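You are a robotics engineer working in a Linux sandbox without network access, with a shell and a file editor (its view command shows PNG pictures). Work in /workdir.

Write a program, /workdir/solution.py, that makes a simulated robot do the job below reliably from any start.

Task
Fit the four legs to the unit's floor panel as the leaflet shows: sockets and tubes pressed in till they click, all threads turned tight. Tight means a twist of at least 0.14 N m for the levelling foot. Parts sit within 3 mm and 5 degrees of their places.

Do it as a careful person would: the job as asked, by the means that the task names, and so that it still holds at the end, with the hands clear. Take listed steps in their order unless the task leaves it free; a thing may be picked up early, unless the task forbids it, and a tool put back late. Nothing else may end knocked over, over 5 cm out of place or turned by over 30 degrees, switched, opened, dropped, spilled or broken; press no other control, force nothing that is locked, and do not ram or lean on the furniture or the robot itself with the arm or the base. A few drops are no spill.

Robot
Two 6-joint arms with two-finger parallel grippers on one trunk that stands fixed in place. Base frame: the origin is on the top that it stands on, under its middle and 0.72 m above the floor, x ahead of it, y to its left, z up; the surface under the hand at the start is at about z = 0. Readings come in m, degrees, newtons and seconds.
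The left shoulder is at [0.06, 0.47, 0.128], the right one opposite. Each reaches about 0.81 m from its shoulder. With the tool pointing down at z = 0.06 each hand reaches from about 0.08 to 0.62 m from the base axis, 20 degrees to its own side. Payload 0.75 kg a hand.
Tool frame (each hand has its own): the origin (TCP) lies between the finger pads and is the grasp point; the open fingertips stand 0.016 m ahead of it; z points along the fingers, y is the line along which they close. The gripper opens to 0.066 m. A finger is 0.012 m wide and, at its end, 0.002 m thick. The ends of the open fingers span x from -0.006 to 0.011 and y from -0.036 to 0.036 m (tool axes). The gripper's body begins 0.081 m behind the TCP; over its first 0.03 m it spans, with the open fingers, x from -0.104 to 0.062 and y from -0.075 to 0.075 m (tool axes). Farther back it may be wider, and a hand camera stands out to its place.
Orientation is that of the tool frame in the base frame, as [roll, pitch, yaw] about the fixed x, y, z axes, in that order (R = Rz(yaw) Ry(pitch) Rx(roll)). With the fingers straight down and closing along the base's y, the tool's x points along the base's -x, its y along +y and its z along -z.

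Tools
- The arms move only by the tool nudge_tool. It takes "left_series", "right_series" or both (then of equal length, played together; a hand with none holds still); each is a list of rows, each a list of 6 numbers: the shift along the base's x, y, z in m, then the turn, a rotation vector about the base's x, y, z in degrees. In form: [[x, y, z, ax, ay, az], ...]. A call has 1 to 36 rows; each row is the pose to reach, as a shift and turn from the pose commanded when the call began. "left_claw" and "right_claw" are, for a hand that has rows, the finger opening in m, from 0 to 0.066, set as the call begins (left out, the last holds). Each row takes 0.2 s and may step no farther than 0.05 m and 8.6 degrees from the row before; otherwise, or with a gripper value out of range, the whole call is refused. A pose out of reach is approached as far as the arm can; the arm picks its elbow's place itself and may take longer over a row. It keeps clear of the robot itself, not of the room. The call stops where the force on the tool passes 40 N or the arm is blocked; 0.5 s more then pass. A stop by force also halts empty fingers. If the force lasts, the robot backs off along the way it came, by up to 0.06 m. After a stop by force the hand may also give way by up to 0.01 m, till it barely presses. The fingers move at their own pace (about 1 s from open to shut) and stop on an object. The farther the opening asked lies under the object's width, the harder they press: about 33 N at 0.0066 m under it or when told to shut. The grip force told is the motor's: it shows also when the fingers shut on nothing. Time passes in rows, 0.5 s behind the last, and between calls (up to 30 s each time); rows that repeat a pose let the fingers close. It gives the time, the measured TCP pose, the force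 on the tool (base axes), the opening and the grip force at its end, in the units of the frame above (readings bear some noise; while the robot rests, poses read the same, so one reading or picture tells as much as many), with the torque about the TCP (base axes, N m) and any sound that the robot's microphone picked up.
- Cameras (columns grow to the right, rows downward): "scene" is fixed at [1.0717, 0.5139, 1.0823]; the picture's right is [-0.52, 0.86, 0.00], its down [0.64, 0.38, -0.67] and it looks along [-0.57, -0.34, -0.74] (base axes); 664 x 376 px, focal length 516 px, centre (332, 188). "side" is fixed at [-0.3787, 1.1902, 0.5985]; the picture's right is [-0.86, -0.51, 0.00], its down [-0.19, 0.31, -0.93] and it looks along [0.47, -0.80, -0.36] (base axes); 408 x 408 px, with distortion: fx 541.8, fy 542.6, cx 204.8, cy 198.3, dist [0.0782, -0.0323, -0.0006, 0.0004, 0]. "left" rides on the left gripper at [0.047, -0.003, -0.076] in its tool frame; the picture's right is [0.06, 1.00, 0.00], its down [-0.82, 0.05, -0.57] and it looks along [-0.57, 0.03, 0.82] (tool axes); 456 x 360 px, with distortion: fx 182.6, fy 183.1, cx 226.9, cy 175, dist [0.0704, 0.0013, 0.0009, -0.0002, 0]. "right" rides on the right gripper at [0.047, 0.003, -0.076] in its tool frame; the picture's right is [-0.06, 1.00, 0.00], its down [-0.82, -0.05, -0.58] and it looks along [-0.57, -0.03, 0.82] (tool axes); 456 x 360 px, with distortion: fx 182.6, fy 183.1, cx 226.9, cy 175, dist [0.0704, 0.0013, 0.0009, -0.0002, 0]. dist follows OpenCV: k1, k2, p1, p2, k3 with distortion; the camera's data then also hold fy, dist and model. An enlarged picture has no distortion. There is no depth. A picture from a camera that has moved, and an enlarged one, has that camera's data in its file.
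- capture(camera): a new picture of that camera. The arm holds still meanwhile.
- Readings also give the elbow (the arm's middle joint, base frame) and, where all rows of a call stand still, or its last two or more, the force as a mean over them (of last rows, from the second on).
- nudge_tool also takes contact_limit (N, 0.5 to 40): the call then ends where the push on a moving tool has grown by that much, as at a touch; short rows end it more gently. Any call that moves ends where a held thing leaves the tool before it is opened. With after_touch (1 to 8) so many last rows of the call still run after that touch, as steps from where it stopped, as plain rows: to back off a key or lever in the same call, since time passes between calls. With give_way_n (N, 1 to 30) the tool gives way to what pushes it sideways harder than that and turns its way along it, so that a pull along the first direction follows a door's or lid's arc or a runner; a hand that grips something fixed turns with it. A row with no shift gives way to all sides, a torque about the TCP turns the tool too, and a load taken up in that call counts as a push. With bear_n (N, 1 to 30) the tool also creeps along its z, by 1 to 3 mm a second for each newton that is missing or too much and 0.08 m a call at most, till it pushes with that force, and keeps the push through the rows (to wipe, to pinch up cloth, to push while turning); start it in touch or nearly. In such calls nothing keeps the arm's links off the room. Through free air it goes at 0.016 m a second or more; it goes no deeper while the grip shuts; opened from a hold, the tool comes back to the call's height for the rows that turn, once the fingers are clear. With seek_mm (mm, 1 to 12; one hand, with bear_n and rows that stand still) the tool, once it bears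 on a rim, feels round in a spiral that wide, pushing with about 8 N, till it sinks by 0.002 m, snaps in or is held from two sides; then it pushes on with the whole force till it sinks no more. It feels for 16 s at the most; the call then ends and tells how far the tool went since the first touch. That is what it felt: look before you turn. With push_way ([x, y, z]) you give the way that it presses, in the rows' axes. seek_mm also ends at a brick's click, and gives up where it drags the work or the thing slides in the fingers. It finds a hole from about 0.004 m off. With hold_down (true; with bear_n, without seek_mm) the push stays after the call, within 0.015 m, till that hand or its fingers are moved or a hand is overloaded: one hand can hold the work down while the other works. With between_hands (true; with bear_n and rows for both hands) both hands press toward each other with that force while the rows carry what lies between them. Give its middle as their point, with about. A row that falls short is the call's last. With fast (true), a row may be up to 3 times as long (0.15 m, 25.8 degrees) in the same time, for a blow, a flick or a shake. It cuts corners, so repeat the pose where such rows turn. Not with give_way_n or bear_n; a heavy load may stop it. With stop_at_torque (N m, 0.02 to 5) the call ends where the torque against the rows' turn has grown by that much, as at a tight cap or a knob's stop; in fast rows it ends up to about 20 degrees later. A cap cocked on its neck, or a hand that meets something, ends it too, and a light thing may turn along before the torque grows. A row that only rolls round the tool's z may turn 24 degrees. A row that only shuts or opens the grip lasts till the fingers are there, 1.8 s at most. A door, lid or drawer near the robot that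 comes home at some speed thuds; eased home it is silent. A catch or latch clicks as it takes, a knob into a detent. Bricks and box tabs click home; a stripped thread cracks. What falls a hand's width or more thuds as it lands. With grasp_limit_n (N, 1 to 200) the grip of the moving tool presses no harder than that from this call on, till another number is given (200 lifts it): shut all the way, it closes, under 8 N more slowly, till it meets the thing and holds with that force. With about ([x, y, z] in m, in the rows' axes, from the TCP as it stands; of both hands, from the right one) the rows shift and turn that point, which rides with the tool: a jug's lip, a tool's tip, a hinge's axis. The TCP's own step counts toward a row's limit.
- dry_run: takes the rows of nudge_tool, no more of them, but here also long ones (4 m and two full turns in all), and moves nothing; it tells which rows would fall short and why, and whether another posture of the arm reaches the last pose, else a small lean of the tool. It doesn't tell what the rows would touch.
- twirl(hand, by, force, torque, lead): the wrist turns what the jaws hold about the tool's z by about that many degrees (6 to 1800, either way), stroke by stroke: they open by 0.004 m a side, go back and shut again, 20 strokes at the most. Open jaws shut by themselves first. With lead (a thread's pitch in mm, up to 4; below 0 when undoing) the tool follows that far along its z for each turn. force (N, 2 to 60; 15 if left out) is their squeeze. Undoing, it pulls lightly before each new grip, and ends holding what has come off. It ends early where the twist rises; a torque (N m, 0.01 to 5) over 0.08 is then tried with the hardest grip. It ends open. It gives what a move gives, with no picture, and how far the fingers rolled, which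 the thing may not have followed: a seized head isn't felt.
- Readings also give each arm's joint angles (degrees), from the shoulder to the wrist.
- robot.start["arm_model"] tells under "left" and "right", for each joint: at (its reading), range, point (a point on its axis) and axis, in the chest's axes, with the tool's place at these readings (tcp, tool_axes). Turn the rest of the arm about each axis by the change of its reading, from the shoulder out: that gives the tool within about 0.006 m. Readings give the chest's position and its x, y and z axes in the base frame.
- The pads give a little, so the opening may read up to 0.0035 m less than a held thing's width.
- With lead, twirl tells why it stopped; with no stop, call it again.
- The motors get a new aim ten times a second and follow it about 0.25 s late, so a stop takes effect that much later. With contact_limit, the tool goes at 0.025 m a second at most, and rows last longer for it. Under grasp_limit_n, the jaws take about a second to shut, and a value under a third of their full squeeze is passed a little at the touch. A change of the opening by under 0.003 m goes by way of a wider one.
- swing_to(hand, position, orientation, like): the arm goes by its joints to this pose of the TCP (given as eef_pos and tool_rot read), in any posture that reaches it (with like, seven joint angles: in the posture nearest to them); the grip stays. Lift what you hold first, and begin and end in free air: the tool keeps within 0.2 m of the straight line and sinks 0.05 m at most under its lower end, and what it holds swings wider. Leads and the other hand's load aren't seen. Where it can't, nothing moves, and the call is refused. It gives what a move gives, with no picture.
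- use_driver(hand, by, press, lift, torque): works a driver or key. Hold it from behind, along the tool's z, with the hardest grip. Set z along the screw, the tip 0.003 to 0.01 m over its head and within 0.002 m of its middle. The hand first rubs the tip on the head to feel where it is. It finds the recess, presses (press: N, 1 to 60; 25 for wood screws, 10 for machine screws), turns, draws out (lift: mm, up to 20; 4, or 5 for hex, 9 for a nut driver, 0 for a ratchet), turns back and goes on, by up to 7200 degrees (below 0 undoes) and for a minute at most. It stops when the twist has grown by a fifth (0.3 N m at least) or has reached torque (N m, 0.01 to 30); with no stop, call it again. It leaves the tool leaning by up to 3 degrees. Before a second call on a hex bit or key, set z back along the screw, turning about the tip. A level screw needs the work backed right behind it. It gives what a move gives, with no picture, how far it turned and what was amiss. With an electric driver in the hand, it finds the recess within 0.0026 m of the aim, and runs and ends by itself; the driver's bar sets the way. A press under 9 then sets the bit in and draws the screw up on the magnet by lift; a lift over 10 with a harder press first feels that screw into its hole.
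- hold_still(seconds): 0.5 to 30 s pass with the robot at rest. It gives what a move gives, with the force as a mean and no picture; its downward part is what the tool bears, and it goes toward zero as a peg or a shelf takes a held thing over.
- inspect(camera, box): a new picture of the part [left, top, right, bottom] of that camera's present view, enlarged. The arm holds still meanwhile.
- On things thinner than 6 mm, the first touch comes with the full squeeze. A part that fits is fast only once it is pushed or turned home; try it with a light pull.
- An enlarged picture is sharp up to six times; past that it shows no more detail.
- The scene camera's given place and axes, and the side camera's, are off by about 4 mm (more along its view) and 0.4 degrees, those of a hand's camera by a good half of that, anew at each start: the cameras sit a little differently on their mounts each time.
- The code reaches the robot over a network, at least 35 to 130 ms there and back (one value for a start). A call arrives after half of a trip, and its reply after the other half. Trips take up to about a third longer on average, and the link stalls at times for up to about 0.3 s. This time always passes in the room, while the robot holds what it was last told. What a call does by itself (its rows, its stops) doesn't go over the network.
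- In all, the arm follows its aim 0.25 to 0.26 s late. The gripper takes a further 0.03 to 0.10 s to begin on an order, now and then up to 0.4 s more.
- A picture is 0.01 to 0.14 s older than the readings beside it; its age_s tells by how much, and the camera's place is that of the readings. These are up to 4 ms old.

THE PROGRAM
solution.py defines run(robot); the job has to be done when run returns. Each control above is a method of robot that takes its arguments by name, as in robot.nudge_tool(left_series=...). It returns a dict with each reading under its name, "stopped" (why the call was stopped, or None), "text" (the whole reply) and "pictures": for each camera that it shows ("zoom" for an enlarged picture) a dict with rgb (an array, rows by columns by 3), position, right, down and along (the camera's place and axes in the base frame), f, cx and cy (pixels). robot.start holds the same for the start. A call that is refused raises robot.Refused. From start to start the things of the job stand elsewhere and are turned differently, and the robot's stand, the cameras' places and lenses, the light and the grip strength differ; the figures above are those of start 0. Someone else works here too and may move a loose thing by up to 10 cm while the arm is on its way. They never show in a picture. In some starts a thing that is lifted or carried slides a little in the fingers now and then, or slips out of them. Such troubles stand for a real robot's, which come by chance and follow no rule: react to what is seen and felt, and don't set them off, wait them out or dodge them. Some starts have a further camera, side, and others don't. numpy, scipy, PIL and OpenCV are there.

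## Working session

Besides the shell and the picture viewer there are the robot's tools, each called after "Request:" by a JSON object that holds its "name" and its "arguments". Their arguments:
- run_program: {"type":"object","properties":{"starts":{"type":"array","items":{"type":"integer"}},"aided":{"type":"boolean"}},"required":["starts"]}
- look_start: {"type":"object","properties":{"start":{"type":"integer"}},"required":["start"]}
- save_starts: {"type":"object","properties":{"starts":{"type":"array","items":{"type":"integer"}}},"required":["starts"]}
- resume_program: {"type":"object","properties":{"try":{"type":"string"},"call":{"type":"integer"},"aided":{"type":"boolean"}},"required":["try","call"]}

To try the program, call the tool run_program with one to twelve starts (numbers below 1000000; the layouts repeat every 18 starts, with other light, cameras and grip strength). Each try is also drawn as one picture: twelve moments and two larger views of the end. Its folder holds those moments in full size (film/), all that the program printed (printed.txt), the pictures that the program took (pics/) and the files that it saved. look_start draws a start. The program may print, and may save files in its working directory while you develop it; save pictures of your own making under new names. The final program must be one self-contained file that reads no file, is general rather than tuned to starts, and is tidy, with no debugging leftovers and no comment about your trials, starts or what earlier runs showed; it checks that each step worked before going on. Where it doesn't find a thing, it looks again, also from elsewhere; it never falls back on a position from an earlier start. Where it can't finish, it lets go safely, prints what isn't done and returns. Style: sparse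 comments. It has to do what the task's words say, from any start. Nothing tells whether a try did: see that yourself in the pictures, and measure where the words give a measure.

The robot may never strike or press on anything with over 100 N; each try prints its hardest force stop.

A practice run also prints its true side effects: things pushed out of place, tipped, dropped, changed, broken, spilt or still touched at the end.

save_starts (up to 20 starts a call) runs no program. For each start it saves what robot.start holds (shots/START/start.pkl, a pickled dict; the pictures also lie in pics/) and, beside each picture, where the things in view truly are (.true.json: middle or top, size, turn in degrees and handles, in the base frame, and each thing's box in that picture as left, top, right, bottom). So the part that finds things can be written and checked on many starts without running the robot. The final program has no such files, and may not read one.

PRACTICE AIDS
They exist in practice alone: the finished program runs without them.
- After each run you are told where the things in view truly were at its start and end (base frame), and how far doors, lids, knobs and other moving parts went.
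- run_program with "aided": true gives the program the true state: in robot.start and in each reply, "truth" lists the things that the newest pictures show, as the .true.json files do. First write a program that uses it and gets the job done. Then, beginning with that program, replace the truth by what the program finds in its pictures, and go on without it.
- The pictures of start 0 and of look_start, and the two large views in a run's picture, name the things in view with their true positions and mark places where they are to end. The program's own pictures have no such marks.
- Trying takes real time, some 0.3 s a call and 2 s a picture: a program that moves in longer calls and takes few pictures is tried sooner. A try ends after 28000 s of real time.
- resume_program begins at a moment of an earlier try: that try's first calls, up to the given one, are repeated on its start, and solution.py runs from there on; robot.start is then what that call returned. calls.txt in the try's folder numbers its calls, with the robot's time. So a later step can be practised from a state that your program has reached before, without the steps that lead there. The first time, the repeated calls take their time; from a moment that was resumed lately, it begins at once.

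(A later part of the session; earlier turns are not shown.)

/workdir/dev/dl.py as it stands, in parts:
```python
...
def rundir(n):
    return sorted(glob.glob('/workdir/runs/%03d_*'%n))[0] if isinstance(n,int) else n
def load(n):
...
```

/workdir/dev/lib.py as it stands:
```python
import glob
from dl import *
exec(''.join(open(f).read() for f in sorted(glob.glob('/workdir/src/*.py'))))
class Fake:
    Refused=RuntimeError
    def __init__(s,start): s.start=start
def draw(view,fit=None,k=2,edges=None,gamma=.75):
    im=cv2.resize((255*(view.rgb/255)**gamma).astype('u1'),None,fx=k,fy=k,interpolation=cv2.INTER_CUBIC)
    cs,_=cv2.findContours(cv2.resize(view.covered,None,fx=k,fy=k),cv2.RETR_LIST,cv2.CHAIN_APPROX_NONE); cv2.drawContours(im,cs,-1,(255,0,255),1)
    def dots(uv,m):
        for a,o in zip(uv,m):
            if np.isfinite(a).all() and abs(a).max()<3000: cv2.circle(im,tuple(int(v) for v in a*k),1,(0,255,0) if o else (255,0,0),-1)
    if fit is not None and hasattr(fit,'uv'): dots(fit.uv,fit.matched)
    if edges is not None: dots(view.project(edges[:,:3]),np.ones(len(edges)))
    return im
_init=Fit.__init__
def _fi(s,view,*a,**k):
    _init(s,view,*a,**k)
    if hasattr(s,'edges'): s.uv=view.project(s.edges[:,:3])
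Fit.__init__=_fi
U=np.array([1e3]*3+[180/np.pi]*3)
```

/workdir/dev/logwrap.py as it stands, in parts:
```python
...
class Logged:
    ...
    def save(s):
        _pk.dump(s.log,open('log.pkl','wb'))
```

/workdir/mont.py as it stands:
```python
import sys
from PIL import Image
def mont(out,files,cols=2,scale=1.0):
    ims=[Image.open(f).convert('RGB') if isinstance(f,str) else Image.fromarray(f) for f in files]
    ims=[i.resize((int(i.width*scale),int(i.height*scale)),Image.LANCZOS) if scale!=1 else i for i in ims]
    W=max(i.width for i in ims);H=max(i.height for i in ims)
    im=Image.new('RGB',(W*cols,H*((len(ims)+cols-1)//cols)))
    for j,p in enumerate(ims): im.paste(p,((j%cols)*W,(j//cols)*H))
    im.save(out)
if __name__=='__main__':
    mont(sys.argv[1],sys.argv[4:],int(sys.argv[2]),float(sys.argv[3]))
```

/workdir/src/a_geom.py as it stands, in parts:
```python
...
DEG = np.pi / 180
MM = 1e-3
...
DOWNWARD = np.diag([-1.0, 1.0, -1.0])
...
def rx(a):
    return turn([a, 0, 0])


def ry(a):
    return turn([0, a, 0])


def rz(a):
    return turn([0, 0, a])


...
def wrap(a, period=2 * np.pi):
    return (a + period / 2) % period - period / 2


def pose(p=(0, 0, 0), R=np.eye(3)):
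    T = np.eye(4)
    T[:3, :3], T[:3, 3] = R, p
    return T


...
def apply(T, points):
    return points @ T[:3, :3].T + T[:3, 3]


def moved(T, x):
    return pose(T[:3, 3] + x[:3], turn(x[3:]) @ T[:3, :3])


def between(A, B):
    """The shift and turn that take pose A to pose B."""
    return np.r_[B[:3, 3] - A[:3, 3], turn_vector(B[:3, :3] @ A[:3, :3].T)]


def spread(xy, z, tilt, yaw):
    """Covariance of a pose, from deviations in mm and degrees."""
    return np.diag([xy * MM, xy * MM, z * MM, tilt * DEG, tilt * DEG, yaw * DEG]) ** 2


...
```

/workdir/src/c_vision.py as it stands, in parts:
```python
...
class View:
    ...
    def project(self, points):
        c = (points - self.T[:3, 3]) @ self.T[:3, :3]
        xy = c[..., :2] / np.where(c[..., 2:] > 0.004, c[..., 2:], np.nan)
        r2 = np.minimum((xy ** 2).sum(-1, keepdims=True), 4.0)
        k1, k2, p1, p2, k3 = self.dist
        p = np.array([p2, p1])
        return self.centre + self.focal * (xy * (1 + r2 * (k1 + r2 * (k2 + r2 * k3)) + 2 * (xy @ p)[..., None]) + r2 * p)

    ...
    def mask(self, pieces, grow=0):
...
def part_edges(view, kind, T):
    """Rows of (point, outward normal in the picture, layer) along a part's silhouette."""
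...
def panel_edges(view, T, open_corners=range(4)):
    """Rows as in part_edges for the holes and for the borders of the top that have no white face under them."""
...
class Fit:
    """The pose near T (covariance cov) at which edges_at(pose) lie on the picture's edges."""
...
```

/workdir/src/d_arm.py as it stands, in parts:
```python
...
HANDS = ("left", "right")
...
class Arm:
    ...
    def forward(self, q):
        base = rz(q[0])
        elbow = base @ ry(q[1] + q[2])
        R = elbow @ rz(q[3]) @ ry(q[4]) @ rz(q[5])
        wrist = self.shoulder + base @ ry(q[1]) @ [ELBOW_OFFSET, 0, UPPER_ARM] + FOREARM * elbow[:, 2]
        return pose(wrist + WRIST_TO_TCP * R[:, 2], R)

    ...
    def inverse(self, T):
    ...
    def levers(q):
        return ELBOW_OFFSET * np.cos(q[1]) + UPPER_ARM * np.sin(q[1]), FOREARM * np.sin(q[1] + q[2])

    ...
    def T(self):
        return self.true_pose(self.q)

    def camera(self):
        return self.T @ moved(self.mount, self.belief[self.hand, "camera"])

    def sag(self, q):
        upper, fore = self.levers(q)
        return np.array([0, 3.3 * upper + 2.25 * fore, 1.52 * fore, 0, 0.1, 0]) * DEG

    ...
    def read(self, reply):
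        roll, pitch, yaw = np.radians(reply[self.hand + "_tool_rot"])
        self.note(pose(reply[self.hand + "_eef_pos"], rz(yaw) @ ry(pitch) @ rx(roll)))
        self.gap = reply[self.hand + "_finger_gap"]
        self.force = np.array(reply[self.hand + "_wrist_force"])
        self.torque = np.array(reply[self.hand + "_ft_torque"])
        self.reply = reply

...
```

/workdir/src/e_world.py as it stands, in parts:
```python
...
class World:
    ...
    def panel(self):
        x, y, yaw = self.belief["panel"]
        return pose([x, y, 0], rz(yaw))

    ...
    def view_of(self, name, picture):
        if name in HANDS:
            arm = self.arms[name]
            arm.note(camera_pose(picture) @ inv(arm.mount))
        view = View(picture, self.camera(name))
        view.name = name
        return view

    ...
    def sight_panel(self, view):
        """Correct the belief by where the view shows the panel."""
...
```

```bash
cd /workdir/runs/005_start17/pics && python3 /workdir/mont.py /tmp/m1.png 3 1.0 016_left.png 022_left.png 026_left.png 030_zoom.png 033_zoom.png 041_left.png 045_left.png 046_zoom.png 063_left.png && python3 /workdir/mont.py /tmp/m2.png 3 1.0 069_zoom.png 071_left.png 075_left.png 079_left.png 080_zoom.png 082_left.png 083_zoom.png 096_left.png 111_left.png 112_zoom.png; python3 -c "
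from PIL import Image
print(Image.open('/tmp/m1.png').size, Image.open('/tmp/m2.png').size, Image.open('080_zoom.png').size)"
```

```text
(1368, 1224) (1368, 1632) (456, 360)
```

View /tmp/m1.png

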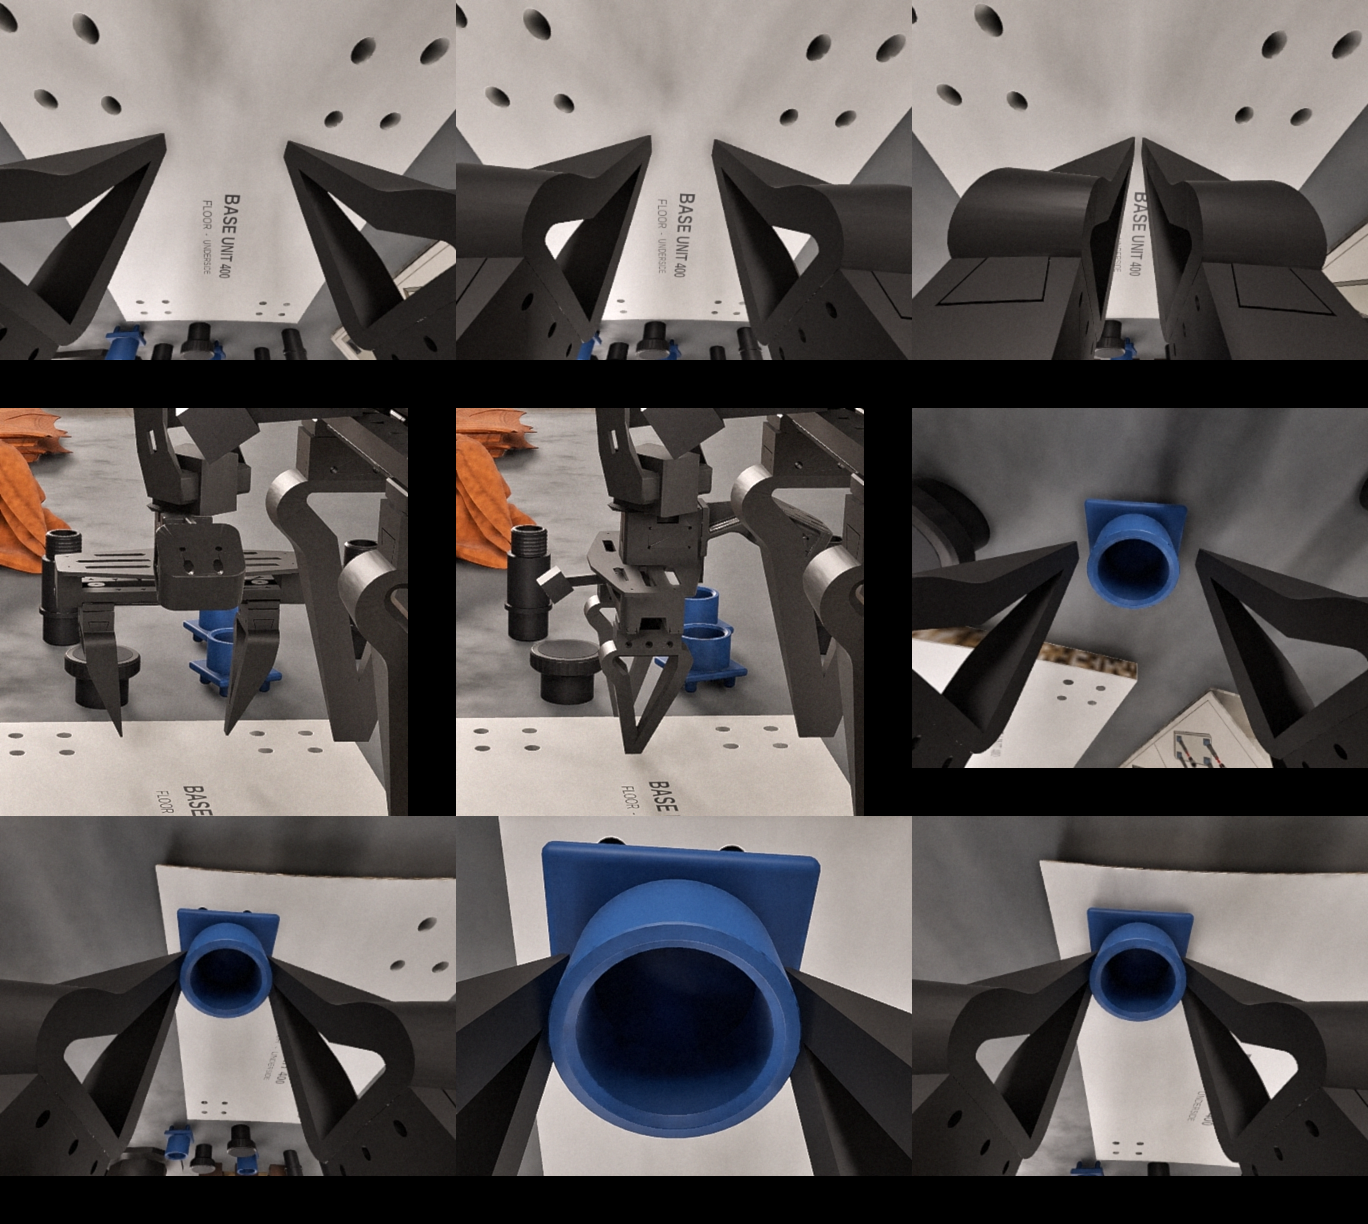

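View /tmp/m2.png

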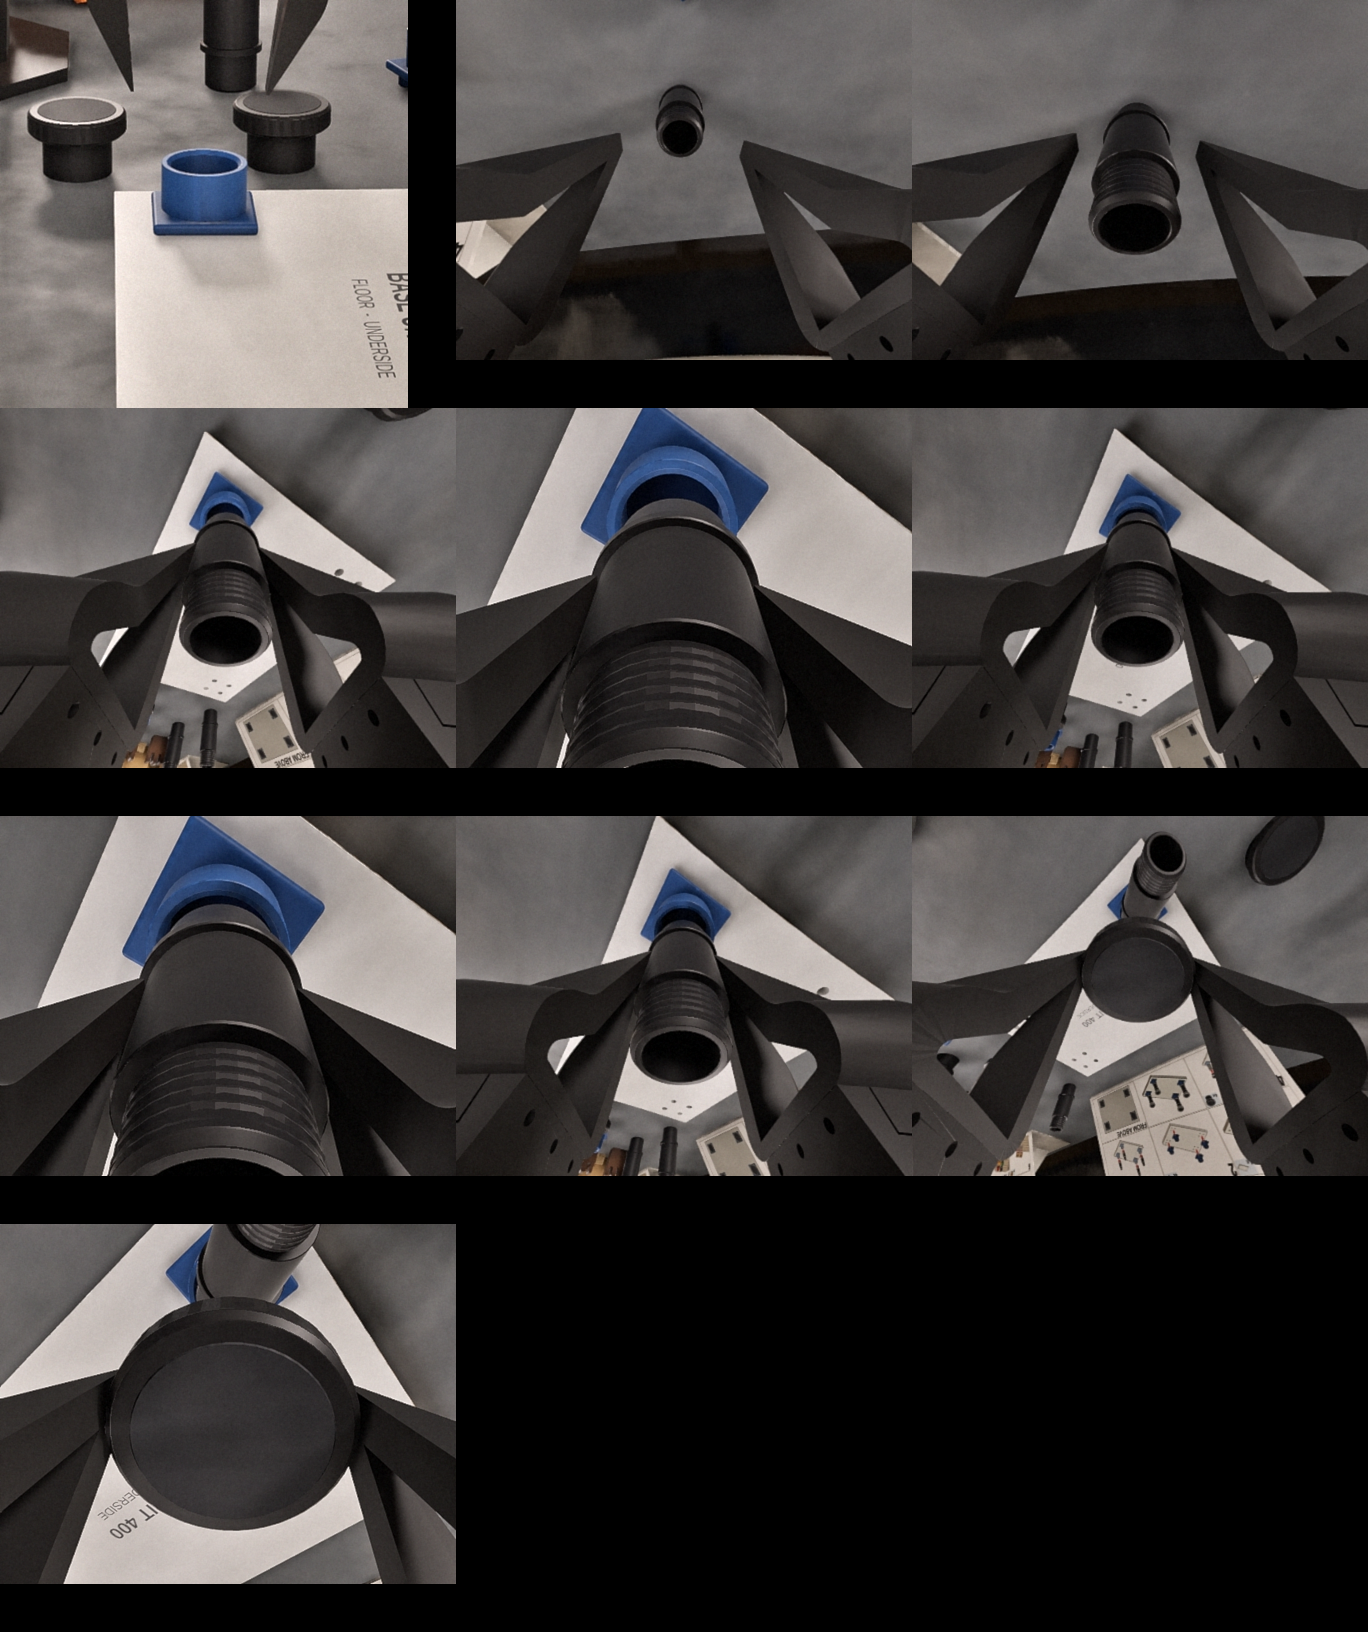

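```bash
cd /workdir/dev && ls ../runs && cat > stiff.py <<'E'
from lib import *
import sys
for n in (1,2,3,4,5):
    try: L=load(n)
    except Exception as e: print(n,e); continue
    W=World(Fake(L[0][2]))
    for h in HANDS:
        a=W.arms[h]; cmd=None; D=[]
        for name,kw,r in L[1:]:
            if 'refused' in r: continue
            if name=='swing_to' and kw['hand']==h:
                ro,pi,ya=np.radians(kw['orientation']); cmd=pose(kw['position'],rz(ya)@ry(pi)@rx(ro))
            elif name=='nudge_tool' and h+'_series' in kw and cmd is not None:
                cmd=moved(cmd,np.array(kw[h+'_series'][-1])*[1,1,1,DEG,DEG,DEG])
            elif name=='twirl': cmd=None
            else: continue
            if r['stopped'] or 'out of reach' in r['text']: cmd=None
            if cmd is None: continue
            a.read(r)
            J=np.array([between(a.forward(a.q),a.forward(a.q+1e-5*e))/1e-5 for e in np.eye(6)]).T
            D.append(np.r_[wrap(a.inverse(cmd)-a.q),-J.T@np.r_[a.force,a.torque],a.levers(a.q)])
        D=np.array(D)
        if len(D)<8: continue
        print(rundir(n),h,len(D))
        for j in range(6):
            A=np.c_[D[:,j],D[:,12:14]] if j in(1,2) else np.c_[D[:,j],np.ones(len(D))]
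            c=np.linalg.lstsq(A,D[:,6+j],rcond=None)[0]
            print('  joint',j,'K',c,'res',np.std(A@c-D[:,6+j]).round(3),'range tau',D[:,6+j].min().round(2),D[:,6+j].max().round(2))
E
python3 stiff.py
```

```text
002_start1
003_start17
004_start17
004_start3
005_start17
1 list index out of range
2 [Errno 2] No such file or directory: '/workdir/runs/002_start1/log.pkl'
/workdir/runs/004_start17 left 85
  joint 0 K [25.032  0.005] res 0.2 range tau -0.94 0.49
  joint 1 K [-14.166  -0.186  -1.032] res 0.476 range tau -1.0 1.32
  joint 2 K [169.56   -4.725   5.756] res 0.884 range tau -2.87 2.74
  joint 3 K [-5.412  0.003] res 0.169 range tau -0.46 0.36
  joint 4 K [-49.875   0.082] res 0.933 range tau -1.71 1.72
  joint 5 K [10.631  0.002] res 0.04 range tau -0.12 0.15
/workdir/runs/004_start17 right 85
  joint 0 K [30.451 -0.046] res 0.188 range tau -0.52 0.45
  joint 1 K [-18.514  -1.12   -1.141] res 0.385 range tau -1.13 0.79
  joint 2 K [205.794  -1.152   5.911] res 0.818 range tau -2.82 2.62
  joint 3 K [-9.402 -0.007] res 0.169 range tau -0.36 0.38
  joint 4 K [-4.92   0.416] res 0.931 range tau -1.46 1.77
  joint 5 K [ 8.326 -0.011] res 0.036 range tau -0.1 0.1
/workdir/runs/005_start17 left 63
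  joint 0 K [29.861  0.087] res 0.218 range tau -0.48 0.64
  joint 1 K [210.518  -4.077  10.742] res 1.692 range tau -1.52 13.74
  joint 2 K [207.712   0.933   5.229] res 1.085 range tau -2.77 7.27
  joint 3 K [22.897  0.093] res 0.125 range tau -0.19 0.44
  joint 4 K [55.364 -0.117] res 0.687 range tau -2.45 1.9
  joint 5 K [8.139 0.005] res 0.043 range tau -0.12 0.12
```

```bash
cd /workdir/dev && cat > stiff.py <<'E'
from lib import *
import sys
def data(n,h):
    L=load(n)
    W=World(Fake(L[0][2]))
    a=W.arms[h]; cmd=None; D=[]
    for i,(name,kw,r) in enumerate(L):
        if 'refused' in r: continue
        if name=='swing_to' and kw['hand']==h:
            ro,pi,ya=np.radians(kw['orientation']); cmd=pose(kw['position'],rz(ya)@ry(pi)@rx(ro))
        elif name=='nudge_tool' and h+'_series' in kw and cmd is not None:
            cmd=moved(cmd,np.array(kw[h+'_series'][-1])*[1,1,1,DEG,DEG,DEG])
        elif name=='twirl': cmd=None
        else: continue
        if r['stopped'] or 'out of reach' in r['text']: cmd=None
        if cmd is None: continue
        a.read(r)
        J=np.array([between(a.forward(a.q),a.forward(a.q+1e-5*e))/1e-5 for e in np.eye(6)]).T
        D.append((i,wrap(a.inverse(cmd)-a.q)+a.sag(a.q),J,a.force,a.torque,a.levers(a.q)))
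    return D
if __name__=='__main__':
  for n,h in (('../runs/004_start17','left'),('../runs/004_start17','right'),('../runs/004_start3','left'),('../runs/004_start3','right'),(5,'left')):
    D=data(n,h)
    if n==5: D=[d for d in D if not(43<=d[0]<=55 or 71<=d[0]<=84)]
    for mode in(0,1):
        A=np.vstack([-np.linalg.pinv(J[:3,:6 if mode else 3].T)@np.diag(e)[:6 if mode else 3,:6 if mode else 3] for _,e,J,F,T,l in D]); y=np.concatenate([d[3] for d in D])
        c=np.linalg.lstsq(A,y,rcond=1e-5)[0]; print(n,h,mode,c,np.std(A@c-y),np.std(y))
E
python3 stiff.py
```

```text
../runs/004_start17 left 0 [ 31.552  35.986 122.152] 2.015324308083924 3.165330258887334
../runs/004_start17 left 1 [ 52.715  72.298 268.824  23.204 168.469   0.   ] 1.63516064502499 3.165330258887334
../runs/004_start17 right 0 [ 36.263  30.5   169.468] 1.8825898832015697 3.2760455715232997
../runs/004_start17 right 1 [ 61.443  74.927 307.381  43.093 164.109   0.   ] 1.5590706860786516 3.2760455715232997
../runs/004_start3 left 0 [ 38.517  -0.93  141.038] 1.839496951736642 3.39148799934088
../runs/004_start3 left 1 [ 54.443  52.75  252.807   1.223  98.575   0.   ] 1.540869573636256 3.39148799934088
../runs/004_start3 right 0 [ 18.584  24.898 126.874] 1.8621041950782817 2.853187752972123
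../runs/004_start3 right 1 [ 31.471  69.437 242.066  10.068  99.001   0.   ] 1.6033937454978981 2.853187752972123
5 left 0 [31.672 63.684 98.243] 1.9102210449998738 2.689473166467168
5 left 1 [ 45.631  63.317 238.323  48.227 238.653   0.   ] 1.4298080521072447 2.689473166467168
```

```bash
cd /workdir/dev && cat > stiff2.py <<'E'
from stiff import *
D=data(5,'left')
for i,e,J,F,T,l in D:
    if 39<=i<=55 or 68<=i<=84: print(i,e/DEG,-J.T@np.r_[F,T],F,T)
E
python3 stiff2.py
cat > held.py <<'E'
from lib import *
L=load(5); TR=L[0][2]['truth']; pan=TR[0]
W=World(Fake(L[0][2])); W.belief['panel'][:]=[*pan['centre'][:2],pan['yaw']*DEG]
a=W.arms['left']
for c,p in L[0][2]['pictures'].items(): W.sight_panel(W.view_of(c,p))
for i,(name,kw,r) in enumerate(L):
    if name=='capture':
        v=W.view_of('left',r['pictures']['left'])
        if i in(53,81):
            f=Fit(v,lambda T:panel_edges(v,T),W.panel,spread(4,4,1,1)); Tt=W.panel@inv(f.T)@a.T
            print(i,'loaded',between(a.T,Tt)*U,f.found,np.sqrt(f.cov.diagonal())*U)
        else: f=W.sight_panel(v); print(i,r['pictures']['left']['file'][-12:],f.surprise,f.shift*U)
        if i in(37,40,53):
            T=a.T@pose([0,0,.036],DOWNWARD); f=Fit(v,lambda T:part_edges(v,'socket',T),T,spread(2,2,2,2)); print('   held',between(pose([0,0,.036],DOWNWARD),inv(a.T)@f.T)*U)
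E
python3 held.py
```

```text
39 [-0.171  0.881 -0.636  0.067  0.224  0.247] [ 0.019 -0.659 -2.459  0.014 -1.251  0.037] [-3.3  6.  -0.9] [-0.1  -0.05  0.04]
42 [-0.145  0.944  0.058  0.211  0.267 -0.453] [ 0.033  1.069  0.819  0.017 -0.003 -0.029] [ 0.2 -0.4  2.9] [ 0.05  0.05 -0.03]
43 [ 0.165  0.999  0.453  0.137 -0.255  0.105] [ 0.412  2.202  0.988  0.262 -0.496  0.117] [-1.8  0.5  6.5] [0.19 0.03 0.11]
44 [ 0.084  1.269  0.354  0.247 -0.255 -0.047] [ 0.126  3.496  2.035  0.113 -0.427  0.12 ] [-0.8  0.2  9.9] [0.26 0.02 0.11]
45 [ 0.117  1.536  0.442  0.211 -0.473  0.094] [ 0.153  4.269  2.045  0.149 -0.85   0.048] [-1.4  1.6 12.5] [0.3  0.16 0.04]
46 [ 0.166  1.73   0.603  0.221 -0.603  0.025] [ 0.501  5.365  2.708  0.264 -0.871  0.008] [-2.2  1.4 15.3] [0.28 0.13 0.  ]
47 [ 0.216  1.913  0.6    0.291 -0.474 -0.08 ] [ 0.616  5.807  3.069  0.241 -0.817 -0.051] [-2.2  1.1 16.4] [ 0.3   0.11 -0.06]
48 [ 0.325  2.024  0.819  0.255 -0.661  0.137] [ 0.565  6.566  3.374  0.282 -0.881 -0.003] [-2.5  1.7 18.3] [ 0.23  0.09 -0.01]
49 [ 0.313  2.122  0.917  0.363 -0.905  0.061] [ 0.641  7.634  3.942  0.335 -1.046  0.01 ] [-2.8  1.8 21.4] [0.32 0.13 0.  ]
50 [ 0.349  2.479  0.96   0.317 -1.171  0.012] [ 0.5    8.884  3.974  0.305 -1.526  0.017] [-3.7  4.3 25.1] [0.26 0.13 0.01]
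51 [ 0.312  2.716  0.733  0.223 -1.137  0.011] [ 0.257  9.436  3.402  0.179 -2.087  0.088] [-4.7  7.2 27.2] [0.26 0.03 0.08]
52 [ 0.299  3.047  0.86   0.225 -1.594 -0.006] [ 0.443 10.592  3.592  0.171 -2.451  0.1  ] [-6.   8.6 30.6] [ 0.3  -0.09  0.09]
54 [ 0.625  3.076  0.904  0.053 -1.931  0.02 ] [-0.11   0.106 -0.527 -0.051 -0.421 -0.051] [-0.5  1.9  0.8] [ 0.    0.07 -0.05]
55 [ 0.272 -0.505 -0.648  0.169  0.448 -0.257] [ 0.328 -1.525 -1.048  0.188  0.121  0.006] [-0.8 -0.4 -4.2] [-0.07  0.    0.01]
68 [ 0.45   0.559  0.396 -0.337 -0.058  0.569] [0.23  1.042 1.151 0.108 0.182 0.026] [ 0.1 -1.6  2.9] [ 0.12 -0.01  0.02]
71 [ 0.3    0.645 -0.462 -0.233 -0.06   0.42 ] [ 0.184 -0.176 -1.823  0.006 -1.253  0.059] [-3.2  4.7  0.3] [0.14 0.   0.05]
72 [ 0.054  1.322  0.942 -0.063 -0.611  0.302] [ 0.225  5.883  4.13   0.226 -0.251  0.015] [-0.5 -0.3 15.8] [0.23 0.04 0.  ]
73 [ 0.032  1.658  1.047  0.048 -0.853  0.341] [ 0.134  7.057  4.188  0.226 -0.825  0.049] [-1.6  2.1 19.2] [0.28 0.07 0.03]
74 [ 0.08   2.102  0.982  0.063 -0.834  0.369] [ 0.558  9.005  5.465  0.436 -0.905  0.019] [-2.7  2.  24.3] [0.3  0.05 0.  ]
75 [ 0.113  2.357  1.062  0.069 -0.968  0.395] [ 0.147  8.845  4.888  0.221 -1.227  0.021] [-2.5  3.9 24.1] [0.33 0.07 0.  ]
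76 [ 0.124  2.566  1.269  0.077 -1.084  0.398] [ 0.388  9.275  4.586  0.354 -1.642  0.023] [-4.   5.4 25.4] [0.34 0.11 0.  ]
77 [ 0.185  2.719  1.242  0.088 -1.008  0.435] [ 0.551  9.452  4.662  0.37  -1.621  0.049] [-4.5  5.3 25.8] [0.36 0.01 0.03]
78 [ 0.162  2.963  1.383  0.08  -1.394  0.428] [ 0.078 11.393  5.86   0.262 -1.823  0.107] [-3.8  6.3 31.2] [0.46 0.08 0.08]
79 [ 0.183  3.227  1.622  0.073 -1.794  0.467] [ 0.186 13.738  7.269  0.283 -2.072  0.104] [-4.4  6.9 37.6] [0.61 0.05 0.07]
84 [ 0.086  0.224 -0.144  0.155  0.263  0.171] [0.033 0.027 0.979 0.025 0.589 0.038] [ 1.5 -3.2  0.8] [0.13 0.01 0.03]
5 006_left.png 1.0941442174776592 [ 0.362  0.068 -1.309  0.041  0.253  0.163]
7 009_left.png 1.1519258622767825 [-3.957 -0.396  0.896 -0.283  0.4   -0.039]
9 011_left.png 1.01231538220132 [ 0.012  0.149 -0.386 -0.002  0.12   0.114]
13 016_left.png 0.9324931101970286 [ 0.606 -0.508  0.103 -0.005 -0.077  0.066]
16 019_left.png 0.30433126579136166 [ 0.078 -0.095  0.016 -0.005 -0.018  0.007]
19 022_left.png 0.5893695191832163 [-0.142  0.003 -0.161  0.002  0.027 -0.   ]
22 026_left.png 0.8250147234485723 [-0.058 -0.009  0.291 -0.015 -0.007 -0.028]
25 029_left.png 0.4321345314159239 [ 0.144  0.067 -0.06   0.018 -0.003  0.014]
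31 037_left.png 0.9189056955446636 [-0.521  0.263  0.207 -0.065  0.095  0.036]
34 041_left.png 1.0428224928928773 [-0.253  0.469  0.434 -0.059 -0.007 -0.029]
37 045_left.png 1.0499991442109864 [ 0.373  0.258 -0.579 -0.022 -0.04   0.022]
   held [-1.144  0.273 -0.16  -1.155 -3.472 -0.37 ]
40 048_left.png 1.4165661343946623 [-0.375  0.305 -0.335  0.11  -0.026 -0.065]
   held [-1.108  0.463 -0.121 -1.18  -3.072 -0.395]
53 loaded [-0.49   0.098  0.12   0.133  0.005 -0.075] 211 [0.184 0.055 0.387 0.127 0.08  0.054]
   held [-0.134 -0.012 -3.686 -0.591 -3.935 -0.387]
57 068_left.png 1.2203620819616048 [ 0.627  0.059  0.232 -0.054 -0.019 -0.025]
60 071_left.png 0.0 [0. 0. 0. 0. 0. 0.]
63 075_left.png 0.0 [0. 0. 0. 0. 0. 0.]
66 079_left.png 1.3615256708785923 [ 1.002  0.133  0.128 -0.016 -0.091 -0.035]
69 082_left.png 0.208497001136691 [ 0.051  0.042 -0.002  0.015 -0.    -0.006]
81 loaded [0.257 0.043 0.073 0.027 0.025 0.006] 257 [0.107 0.059 0.235 0.053 0.159 0.032]
85 100_left.png 1.4994683845776977 [ 0.748  0.431  0.241  0.039 -0.133 -0.048]
88 104_left.png 1.0512444923859543 [ 0.245  0.437  0.152 -0.077 -0.056 -0.016]
91 107_left.png 1.0730871691691413 [ 0.092  0.145 -0.035 -0.037 -0.041 -0.053]
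94 111_left.png 0.45261793885422297 [ 0.203 -0.013  0.226  0.011 -0.051 -0.01 ]
97 114_left.png 0.5302106269512429 [ 0.012 -0.05   0.217  0.02   0.002  0.009]
105 123_left.png 0.8771199727567147 [ 0.45   0.225 -0.087  0.023  0.002  0.02 ]
110 129_left.png 0.41861723592957334 [ 0.016  0.037  0.13   0.008 -0.024 -0.036]
```

```bash
cd /workdir/dev && cat > rp5.py <<'E'
from lib import *
L=load(5); TR=L[0][2]['truth']; pan=TR[0]
W=World(Fake(L[0][2])); W.belief['panel'][:]=[*pan['centre'][:2],pan['yaw']*DEG]
a=W.arms['left']
for c,p in L[0][2]['pictures'].items(): W.sight_panel(W.view_of(c,p))
V={}
for i,(name,kw,r) in enumerate(L):
    if name=='nudge_tool': a.read(r)
    if name in('capture','inspect'):
        v=W.view_of(kw['camera'],list(r['pictures'].values())[0])
        if name=='capture' or kw['camera']=='side': f=W.sight_panel(v)
        v.tool=a.T; v.gap=a.gap; v.panel=W.panel; v.file=list(r['pictures'].values())[0]['file']
        V[i]=v
if __name__=='__main__':
    for i,v in V.items(): print(i,v.file[-12:],v.gap,between(pose(),inv(v.panel)@v.tool@pose(R=DOWNWARD))*U)
    print(inv(a.T)@a.camera())
E
python3 rp5.py
```

```text
5 006_left.png 0.0659 [ -58.039 -149.766  171.403   -0.134   -0.141   80.14 ]
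7 009_left.png 0.0659 [-190.506   34.849  179.343    0.03     0.444  -19.979]
9 011_left.png 0.0659 [-128.721  -68.829  119.669   -0.224    0.02    29.692]
13 016_left.png 0.0659 [-110.153    1.155   51.821    0.175    0.122   -0.01 ]
16 019_left.png 0.05 [-109.553    1.638   51.46     0.248    0.018   -0.007]
19 022_left.png 0.034 [-109.205    1.939   51.422    0.307   -0.084   -0.008]
22 026_left.png 0.0041 [-108.219    2.795   51.567    0.524   -0.364   -0.028]
25 029_left.png 0.0653 [-109.25     2.319   51.495    0.307   -0.037    0.012]
26 030_zoom.png 0.0653 [-109.232    2.307   51.495    0.306   -0.036    0.012]
28 033_zoom.png 0.0653 [-108.962   -3.486   48.586   -0.185    0.091   90.02 ]
31 037_left.png 0.0653 [-307.212   74.311   71.411    0.039   -0.014   18.842]
32 038_zoom.png 0.0653 [-307.211   74.317   71.313    0.041   -0.016   18.846]
34 041_left.png 0.0653 [-304.883   74.148   37.584    0.064    0.351   19.288]
37 045_left.png 0.0418 [-141.657  -78.005   84.353    0.002    0.14     0.177]
38 046_zoom.png 0.0418 [-141.661  -78.009   84.35    -0.002    0.142    0.178]
40 048_left.png 0.0418 [-139.355  -77.43    66.713   -0.954    1.714   -0.526]
41 049_zoom.png 0.0418 [-139.287  -77.556   66.694   -0.944    1.741   -0.574]
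53 063_left.png 0.0418 [-138.281  -79.25    41.28    -0.802    1.362   -0.483]
57 068_left.png 0.0659 [-143.708  -81.224  100.592   -2.065    4.102   -0.352]
58 069_zoom.png 0.0659 [-143.708  -81.224  100.592   -2.065    4.102   -0.352]
60 071_left.png 0.0659 [-386.079  180.966  120.632   -0.048    0.166   78.332]
61 072_zoom.png 0.0659 [-386.079  180.961  120.529   -0.051    0.168   78.331]
63 075_left.png 0.0659 [-385.678  180.746   51.119    0.109   -0.027   77.993]
66 079_left.png 0.0335 [-141.334  -78.912  125.876   -0.387    0.357   29.281]
67 080_zoom.png 0.0335 [-141.225  -78.808  125.48    -0.385    0.35    29.281]
69 082_left.png 0.0335 [-141.281  -77.881  104.281   -1.905    0.335   28.429]
70 083_zoom.png 0.0335 [-141.286  -77.887  104.177   -1.908    0.34    28.427]
81 096_left.png 0.0332 [-136.017  -74.876   93.664   -2.448   -1.586   28.371]
85 100_left.png 0.0659 [-134.539  -73.531  175.9     -2.62    -0.45    28.605]
86 101_zoom.png 0.0659 [-134.539  -73.531  175.9     -2.62    -0.45    28.605]
88 104_left.png 0.0659 [-267.464 -143.463   65.478   -0.073    0.529   28.391]
89 105_zoom.png 0.0659 [-267.461 -143.457   65.481   -0.07     0.526   28.392]
91 107_left.png 0.0659 [-266.215 -144.108   35.392   -0.196    0.423   28.383]
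94 111_left.png 0.0535 [-140.446  -78.751  181.863   -0.072   -0.249   46.887]
95 112_zoom.png 0.0535 [-140.24   -78.649  181.566   -0.073   -0.255   46.889]
97 114_left.png 0.0535 [-141.628  -79.255  160.886    0.038   -0.758   46.863]
98 115_zoom.png 0.0535 [-141.632  -79.26   160.782    0.037   -0.753   46.86 ]
105 123_left.png 0.0535 [-141.274  -78.926  134.937    0.36    -0.807   45.975]
110 129_left.png 0.0659 [-139.753  -79.526  203.534   -0.493   -0.159   55.556]
111 130_zoom.png 0.0659 [-139.753  -79.526  203.534   -0.493   -0.159   55.556]
[[ 0.061 -0.819 -0.571  0.046]
 [ 0.998  0.048  0.037 -0.003]
 [-0.002 -0.572  0.82  -0.075]
 [ 0.     0.     0.     1.   ]]
```

```bash
cd /workdir/dev && cat > fing.py <<'E'
from rp5 import *
ims=[]
for i in(13,16,19,22):
    im=draw(V[i],k=2,gamma=.6)
    for x in range(0,456,50):
        cv2.line(im,(2*x,0),(2*x,720),(0,255,255),1); cv2.putText(im,str(x),(2*x+2,250),0,.4,(255,0,0))
    for y in range(0,360,50):
        cv2.line(im,(0,2*y),(912,2*y),(0,255,255),1); cv2.putText(im,str(y),(440,2*y-2),0,.4,(255,0,0))
    ims.append(im[230:])
Image.fromarray(np.vstack([np.hstack(ims[:2]),np.hstack(ims[2:])])).save('/tmp/f.png')
E
python3 fing.py
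```

```text
(no output)
```

View /tmp/f.png

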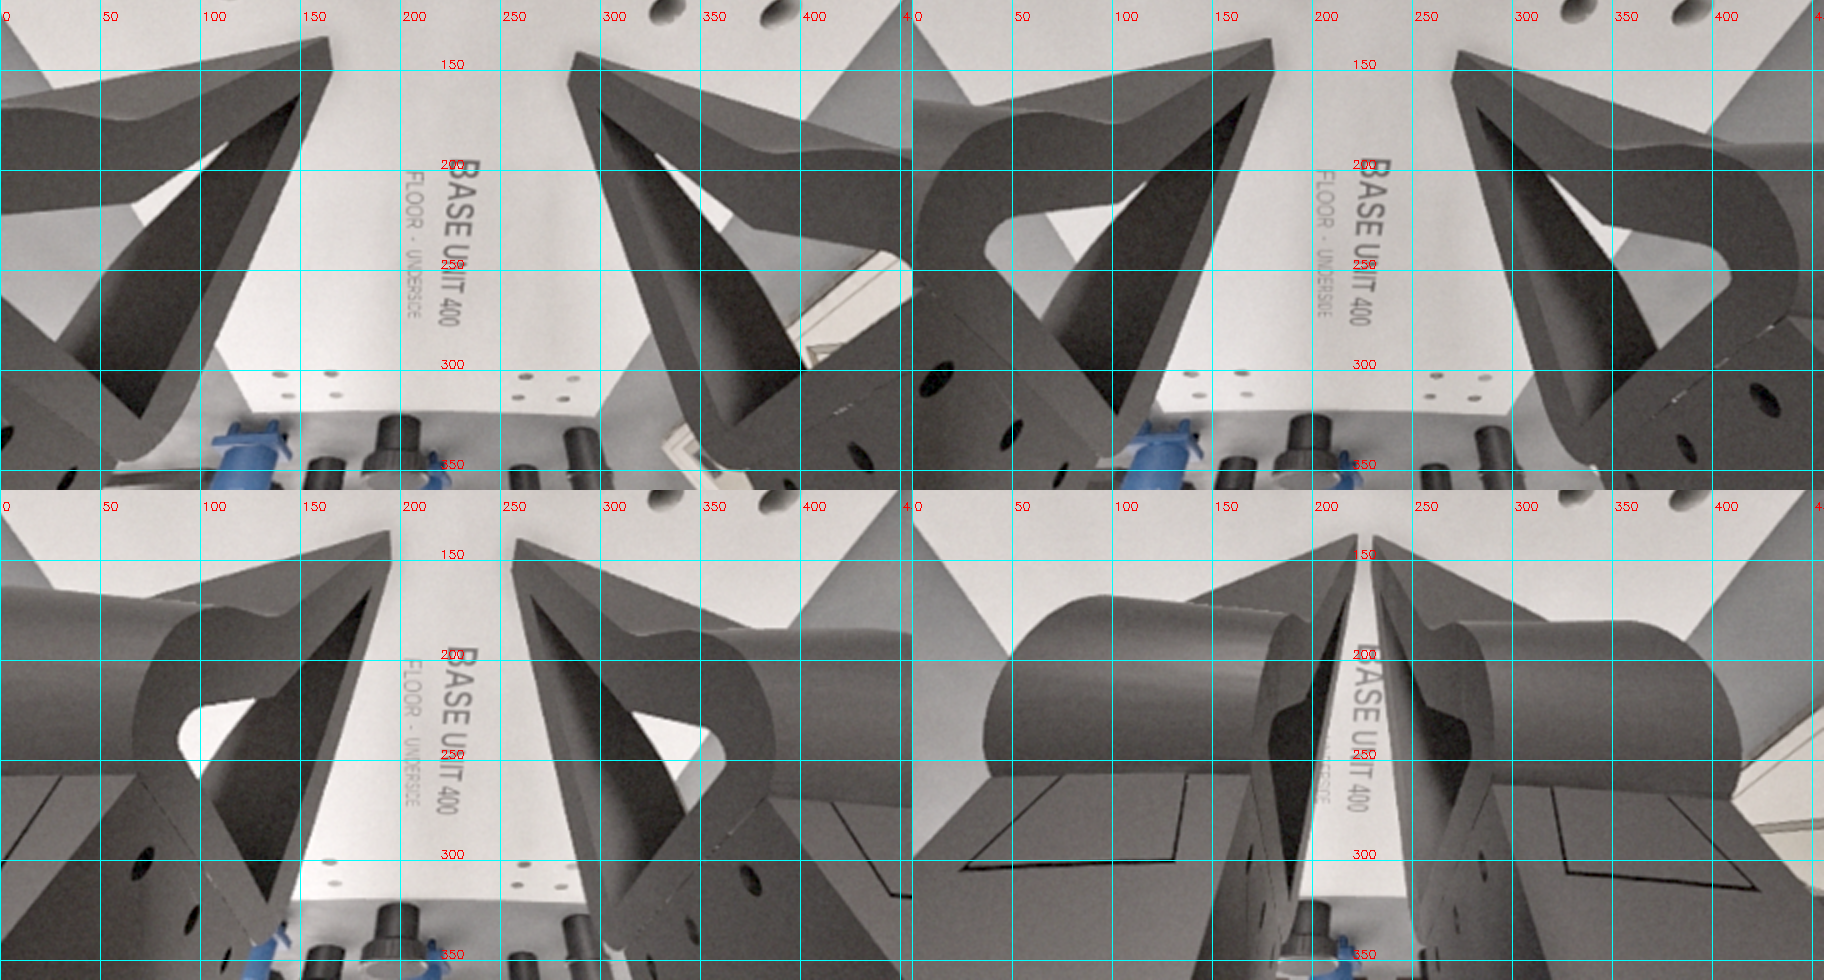

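```bash
cd /workdir/dev && cat > fing2.py <<'E'
from rp5 import *
from scipy.optimize import least_squares
def tri(obs,x0):
    def r(x): return np.concatenate([V[i].project(apply(V[i].tool,np.array([x[0],s*(x[1]+V[i].gap/2),x[2]])))-uv for i,s,uv in obs])
    o=least_squares(r,np.array(x0)*MM); return o.x*1e3,o.fun.round(1)
print(tri([(13,-1,(164,133.5)),(13,1,(288,141)),(16,-1,(179.5,134.5)),(16,1,(273,140)),(19,-1,(195,135.5)),(19,1,(258,139.5))],[5,0,16]))
print(tri([(13,-1,(166,149)),(13,1,(283.5,156)),(16,-1,(181,150)),(16,1,(269.5,155.5)),(19,-1,(196,151)),(19,1,(255.5,155))],[-5,0,16]))
print('far',tri([(13,-1,(88,325)),(13,1,(343,336)),(16,-1,(114,325)),(16,1,(321,334))],[-20,0,-50]))
print('far low',tri([(13,-1,(62,345)),(16,-1,(95,344)),(16,1,(338,348)),(19,-1,(130,343)),(19,1,(310,346))],[-20,0,-50]))
print('neck',tri([(13,-1,(65,175)),(13,1,(382,191)),(16,-1,(102,177)),(16,1,(352,189)),(19,-1,(138,178)),(19,1,(318,187))],[20,0,-30]))
print('hump in',tri([(16,-1,(63,171)),(16,1,(392,188)),(19,-1,(112,173)),(19,1,(345,185)),(22,-1,(188,177)),(22,1,(270,181))],[20,0,-30]))
print('hump out',tri([(22,-1,(95,168)),(22,1,(358,181))],[20,20,-30]))
print('hump side',tri([(22,-1,(35,242)),(22,1,(415,256))],[20,20,-30]))
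print('hump side in',tri([(22,-1,(170,245)),(22,1,(290,250)),(19,-1,(66,240)),(19,1,(388,250))],[20,20,-30]))
print('ridge',tri([(22,-1,(137,171)),(22,1,(318,181))],[20,20,-30]),tri([(19,-1,(75,169)),(19,1,(378,184))],[20,20,-30]),tri([(16,-1,(33,168)),(16,1,(415,186))],[20,20,-30]))
E
python3 fing2.py
```

```text
(array([ 7.164, -0.211, 15.662]), array([ 0.2,  0.3,  0.1, -0.2,  0.2,  0.2,  0.2,  0. , -0.1,  0.1,  0. , -0.4]))
(array([-1.862, -0.276, 15.449]), array([ 0.6,  0.6,  0.5, -0.1,  0.2,  0.4,  0.3, -0.3, -0.3,  0.1, -0.1, -0.7]))
far (array([-36.923,  11.422, -50.308]), array([ 0.7,  3.7,  0.7, -3.2, -0.3,  2.4, -0. , -3.2]))
far low (array([-20.338,   7.167, -58.461]), array([ 0.3,  1.7,  1.5,  0.3,  1.6, -0.3, -1. , -0.6, -0.6, -1.1]))
neck (array([ 18.103,   6.043, -38.119]), array([ 1.4,  0.6,  2. , -0.4,  0.9,  0. , -0.9, -0.2, -0.8,  0.2,  0.7, -0.2]))
hump in (array([ 24.999,   6.148, -45.975]), array([ 2.3,  0.4, -0.8, -0.9, -0.2,  0.2,  3.3, -0.4,  3.4,  0.6,  3.6,  0.6]))
hump out (array([ 18.782,  31.949, -35.306]), array([-0.,  0.,  0., -0.]))
hump side (array([ 18.283,  29.063, -55.869]), array([ 0. ,  0.3,  0. , -0.3]))
hump side in (array([ 20.722,   7.537, -57.662]), array([ 1.6, -1.6,  2.9, -2.1,  1.6,  1.2,  0.5,  2.7]))
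ridge (array([ 16.35 ,  23.561, -32.519]), array([-0. ,  0.6,  0. , -0.6])) (array([ 21.921,  16.898, -40.864]), array([-0. ,  0.2,  0. , -0.2])) (array([ 21.281,  17.727, -40.052]), array([ 0. , -0.3, -0. ,  0.3]))
```

```bash
cd /workdir/dev && cat > fing3.py <<'E'
from rp5 import *
FINGER = MM * np.array([[16, -2, 7.2, -0.2, 1.5], [-10, -11, 12.5, 2.6, 12], [-38, -21, 19, 5.6, 24],
                        [-46, -24, 25.3, 6.3, 26], [-56, -27, 23, 7, 30], [-60, -19, 19, 7, 30], [-75, -19, 15, 7, 30]])
def finger_pieces(T, gap):
    rings = [[[x, gap / 2 + y, z] for x in xs for y in (inner, outer)] for z, *xs, inner, outer in FINGER]
    return [apply(T, np.vstack(pair) * [1, side, 1]) for pair in zip(rings, rings[1:]) for side in (1, -1)]
ims=[]
for i in(13,19,22,38):
    v=V[i]; v.covered=v.mask(finger_pieces(v.tool,v.gap),0)
    ims.append(draw(v,k=2,gamma=.6))
Image.fromarray(np.vstack([np.hstack(ims[:2]),np.hstack(ims[2:])])).save('/tmp/f.png')
E
python3 fing3.py
```

```text
(no output)
```

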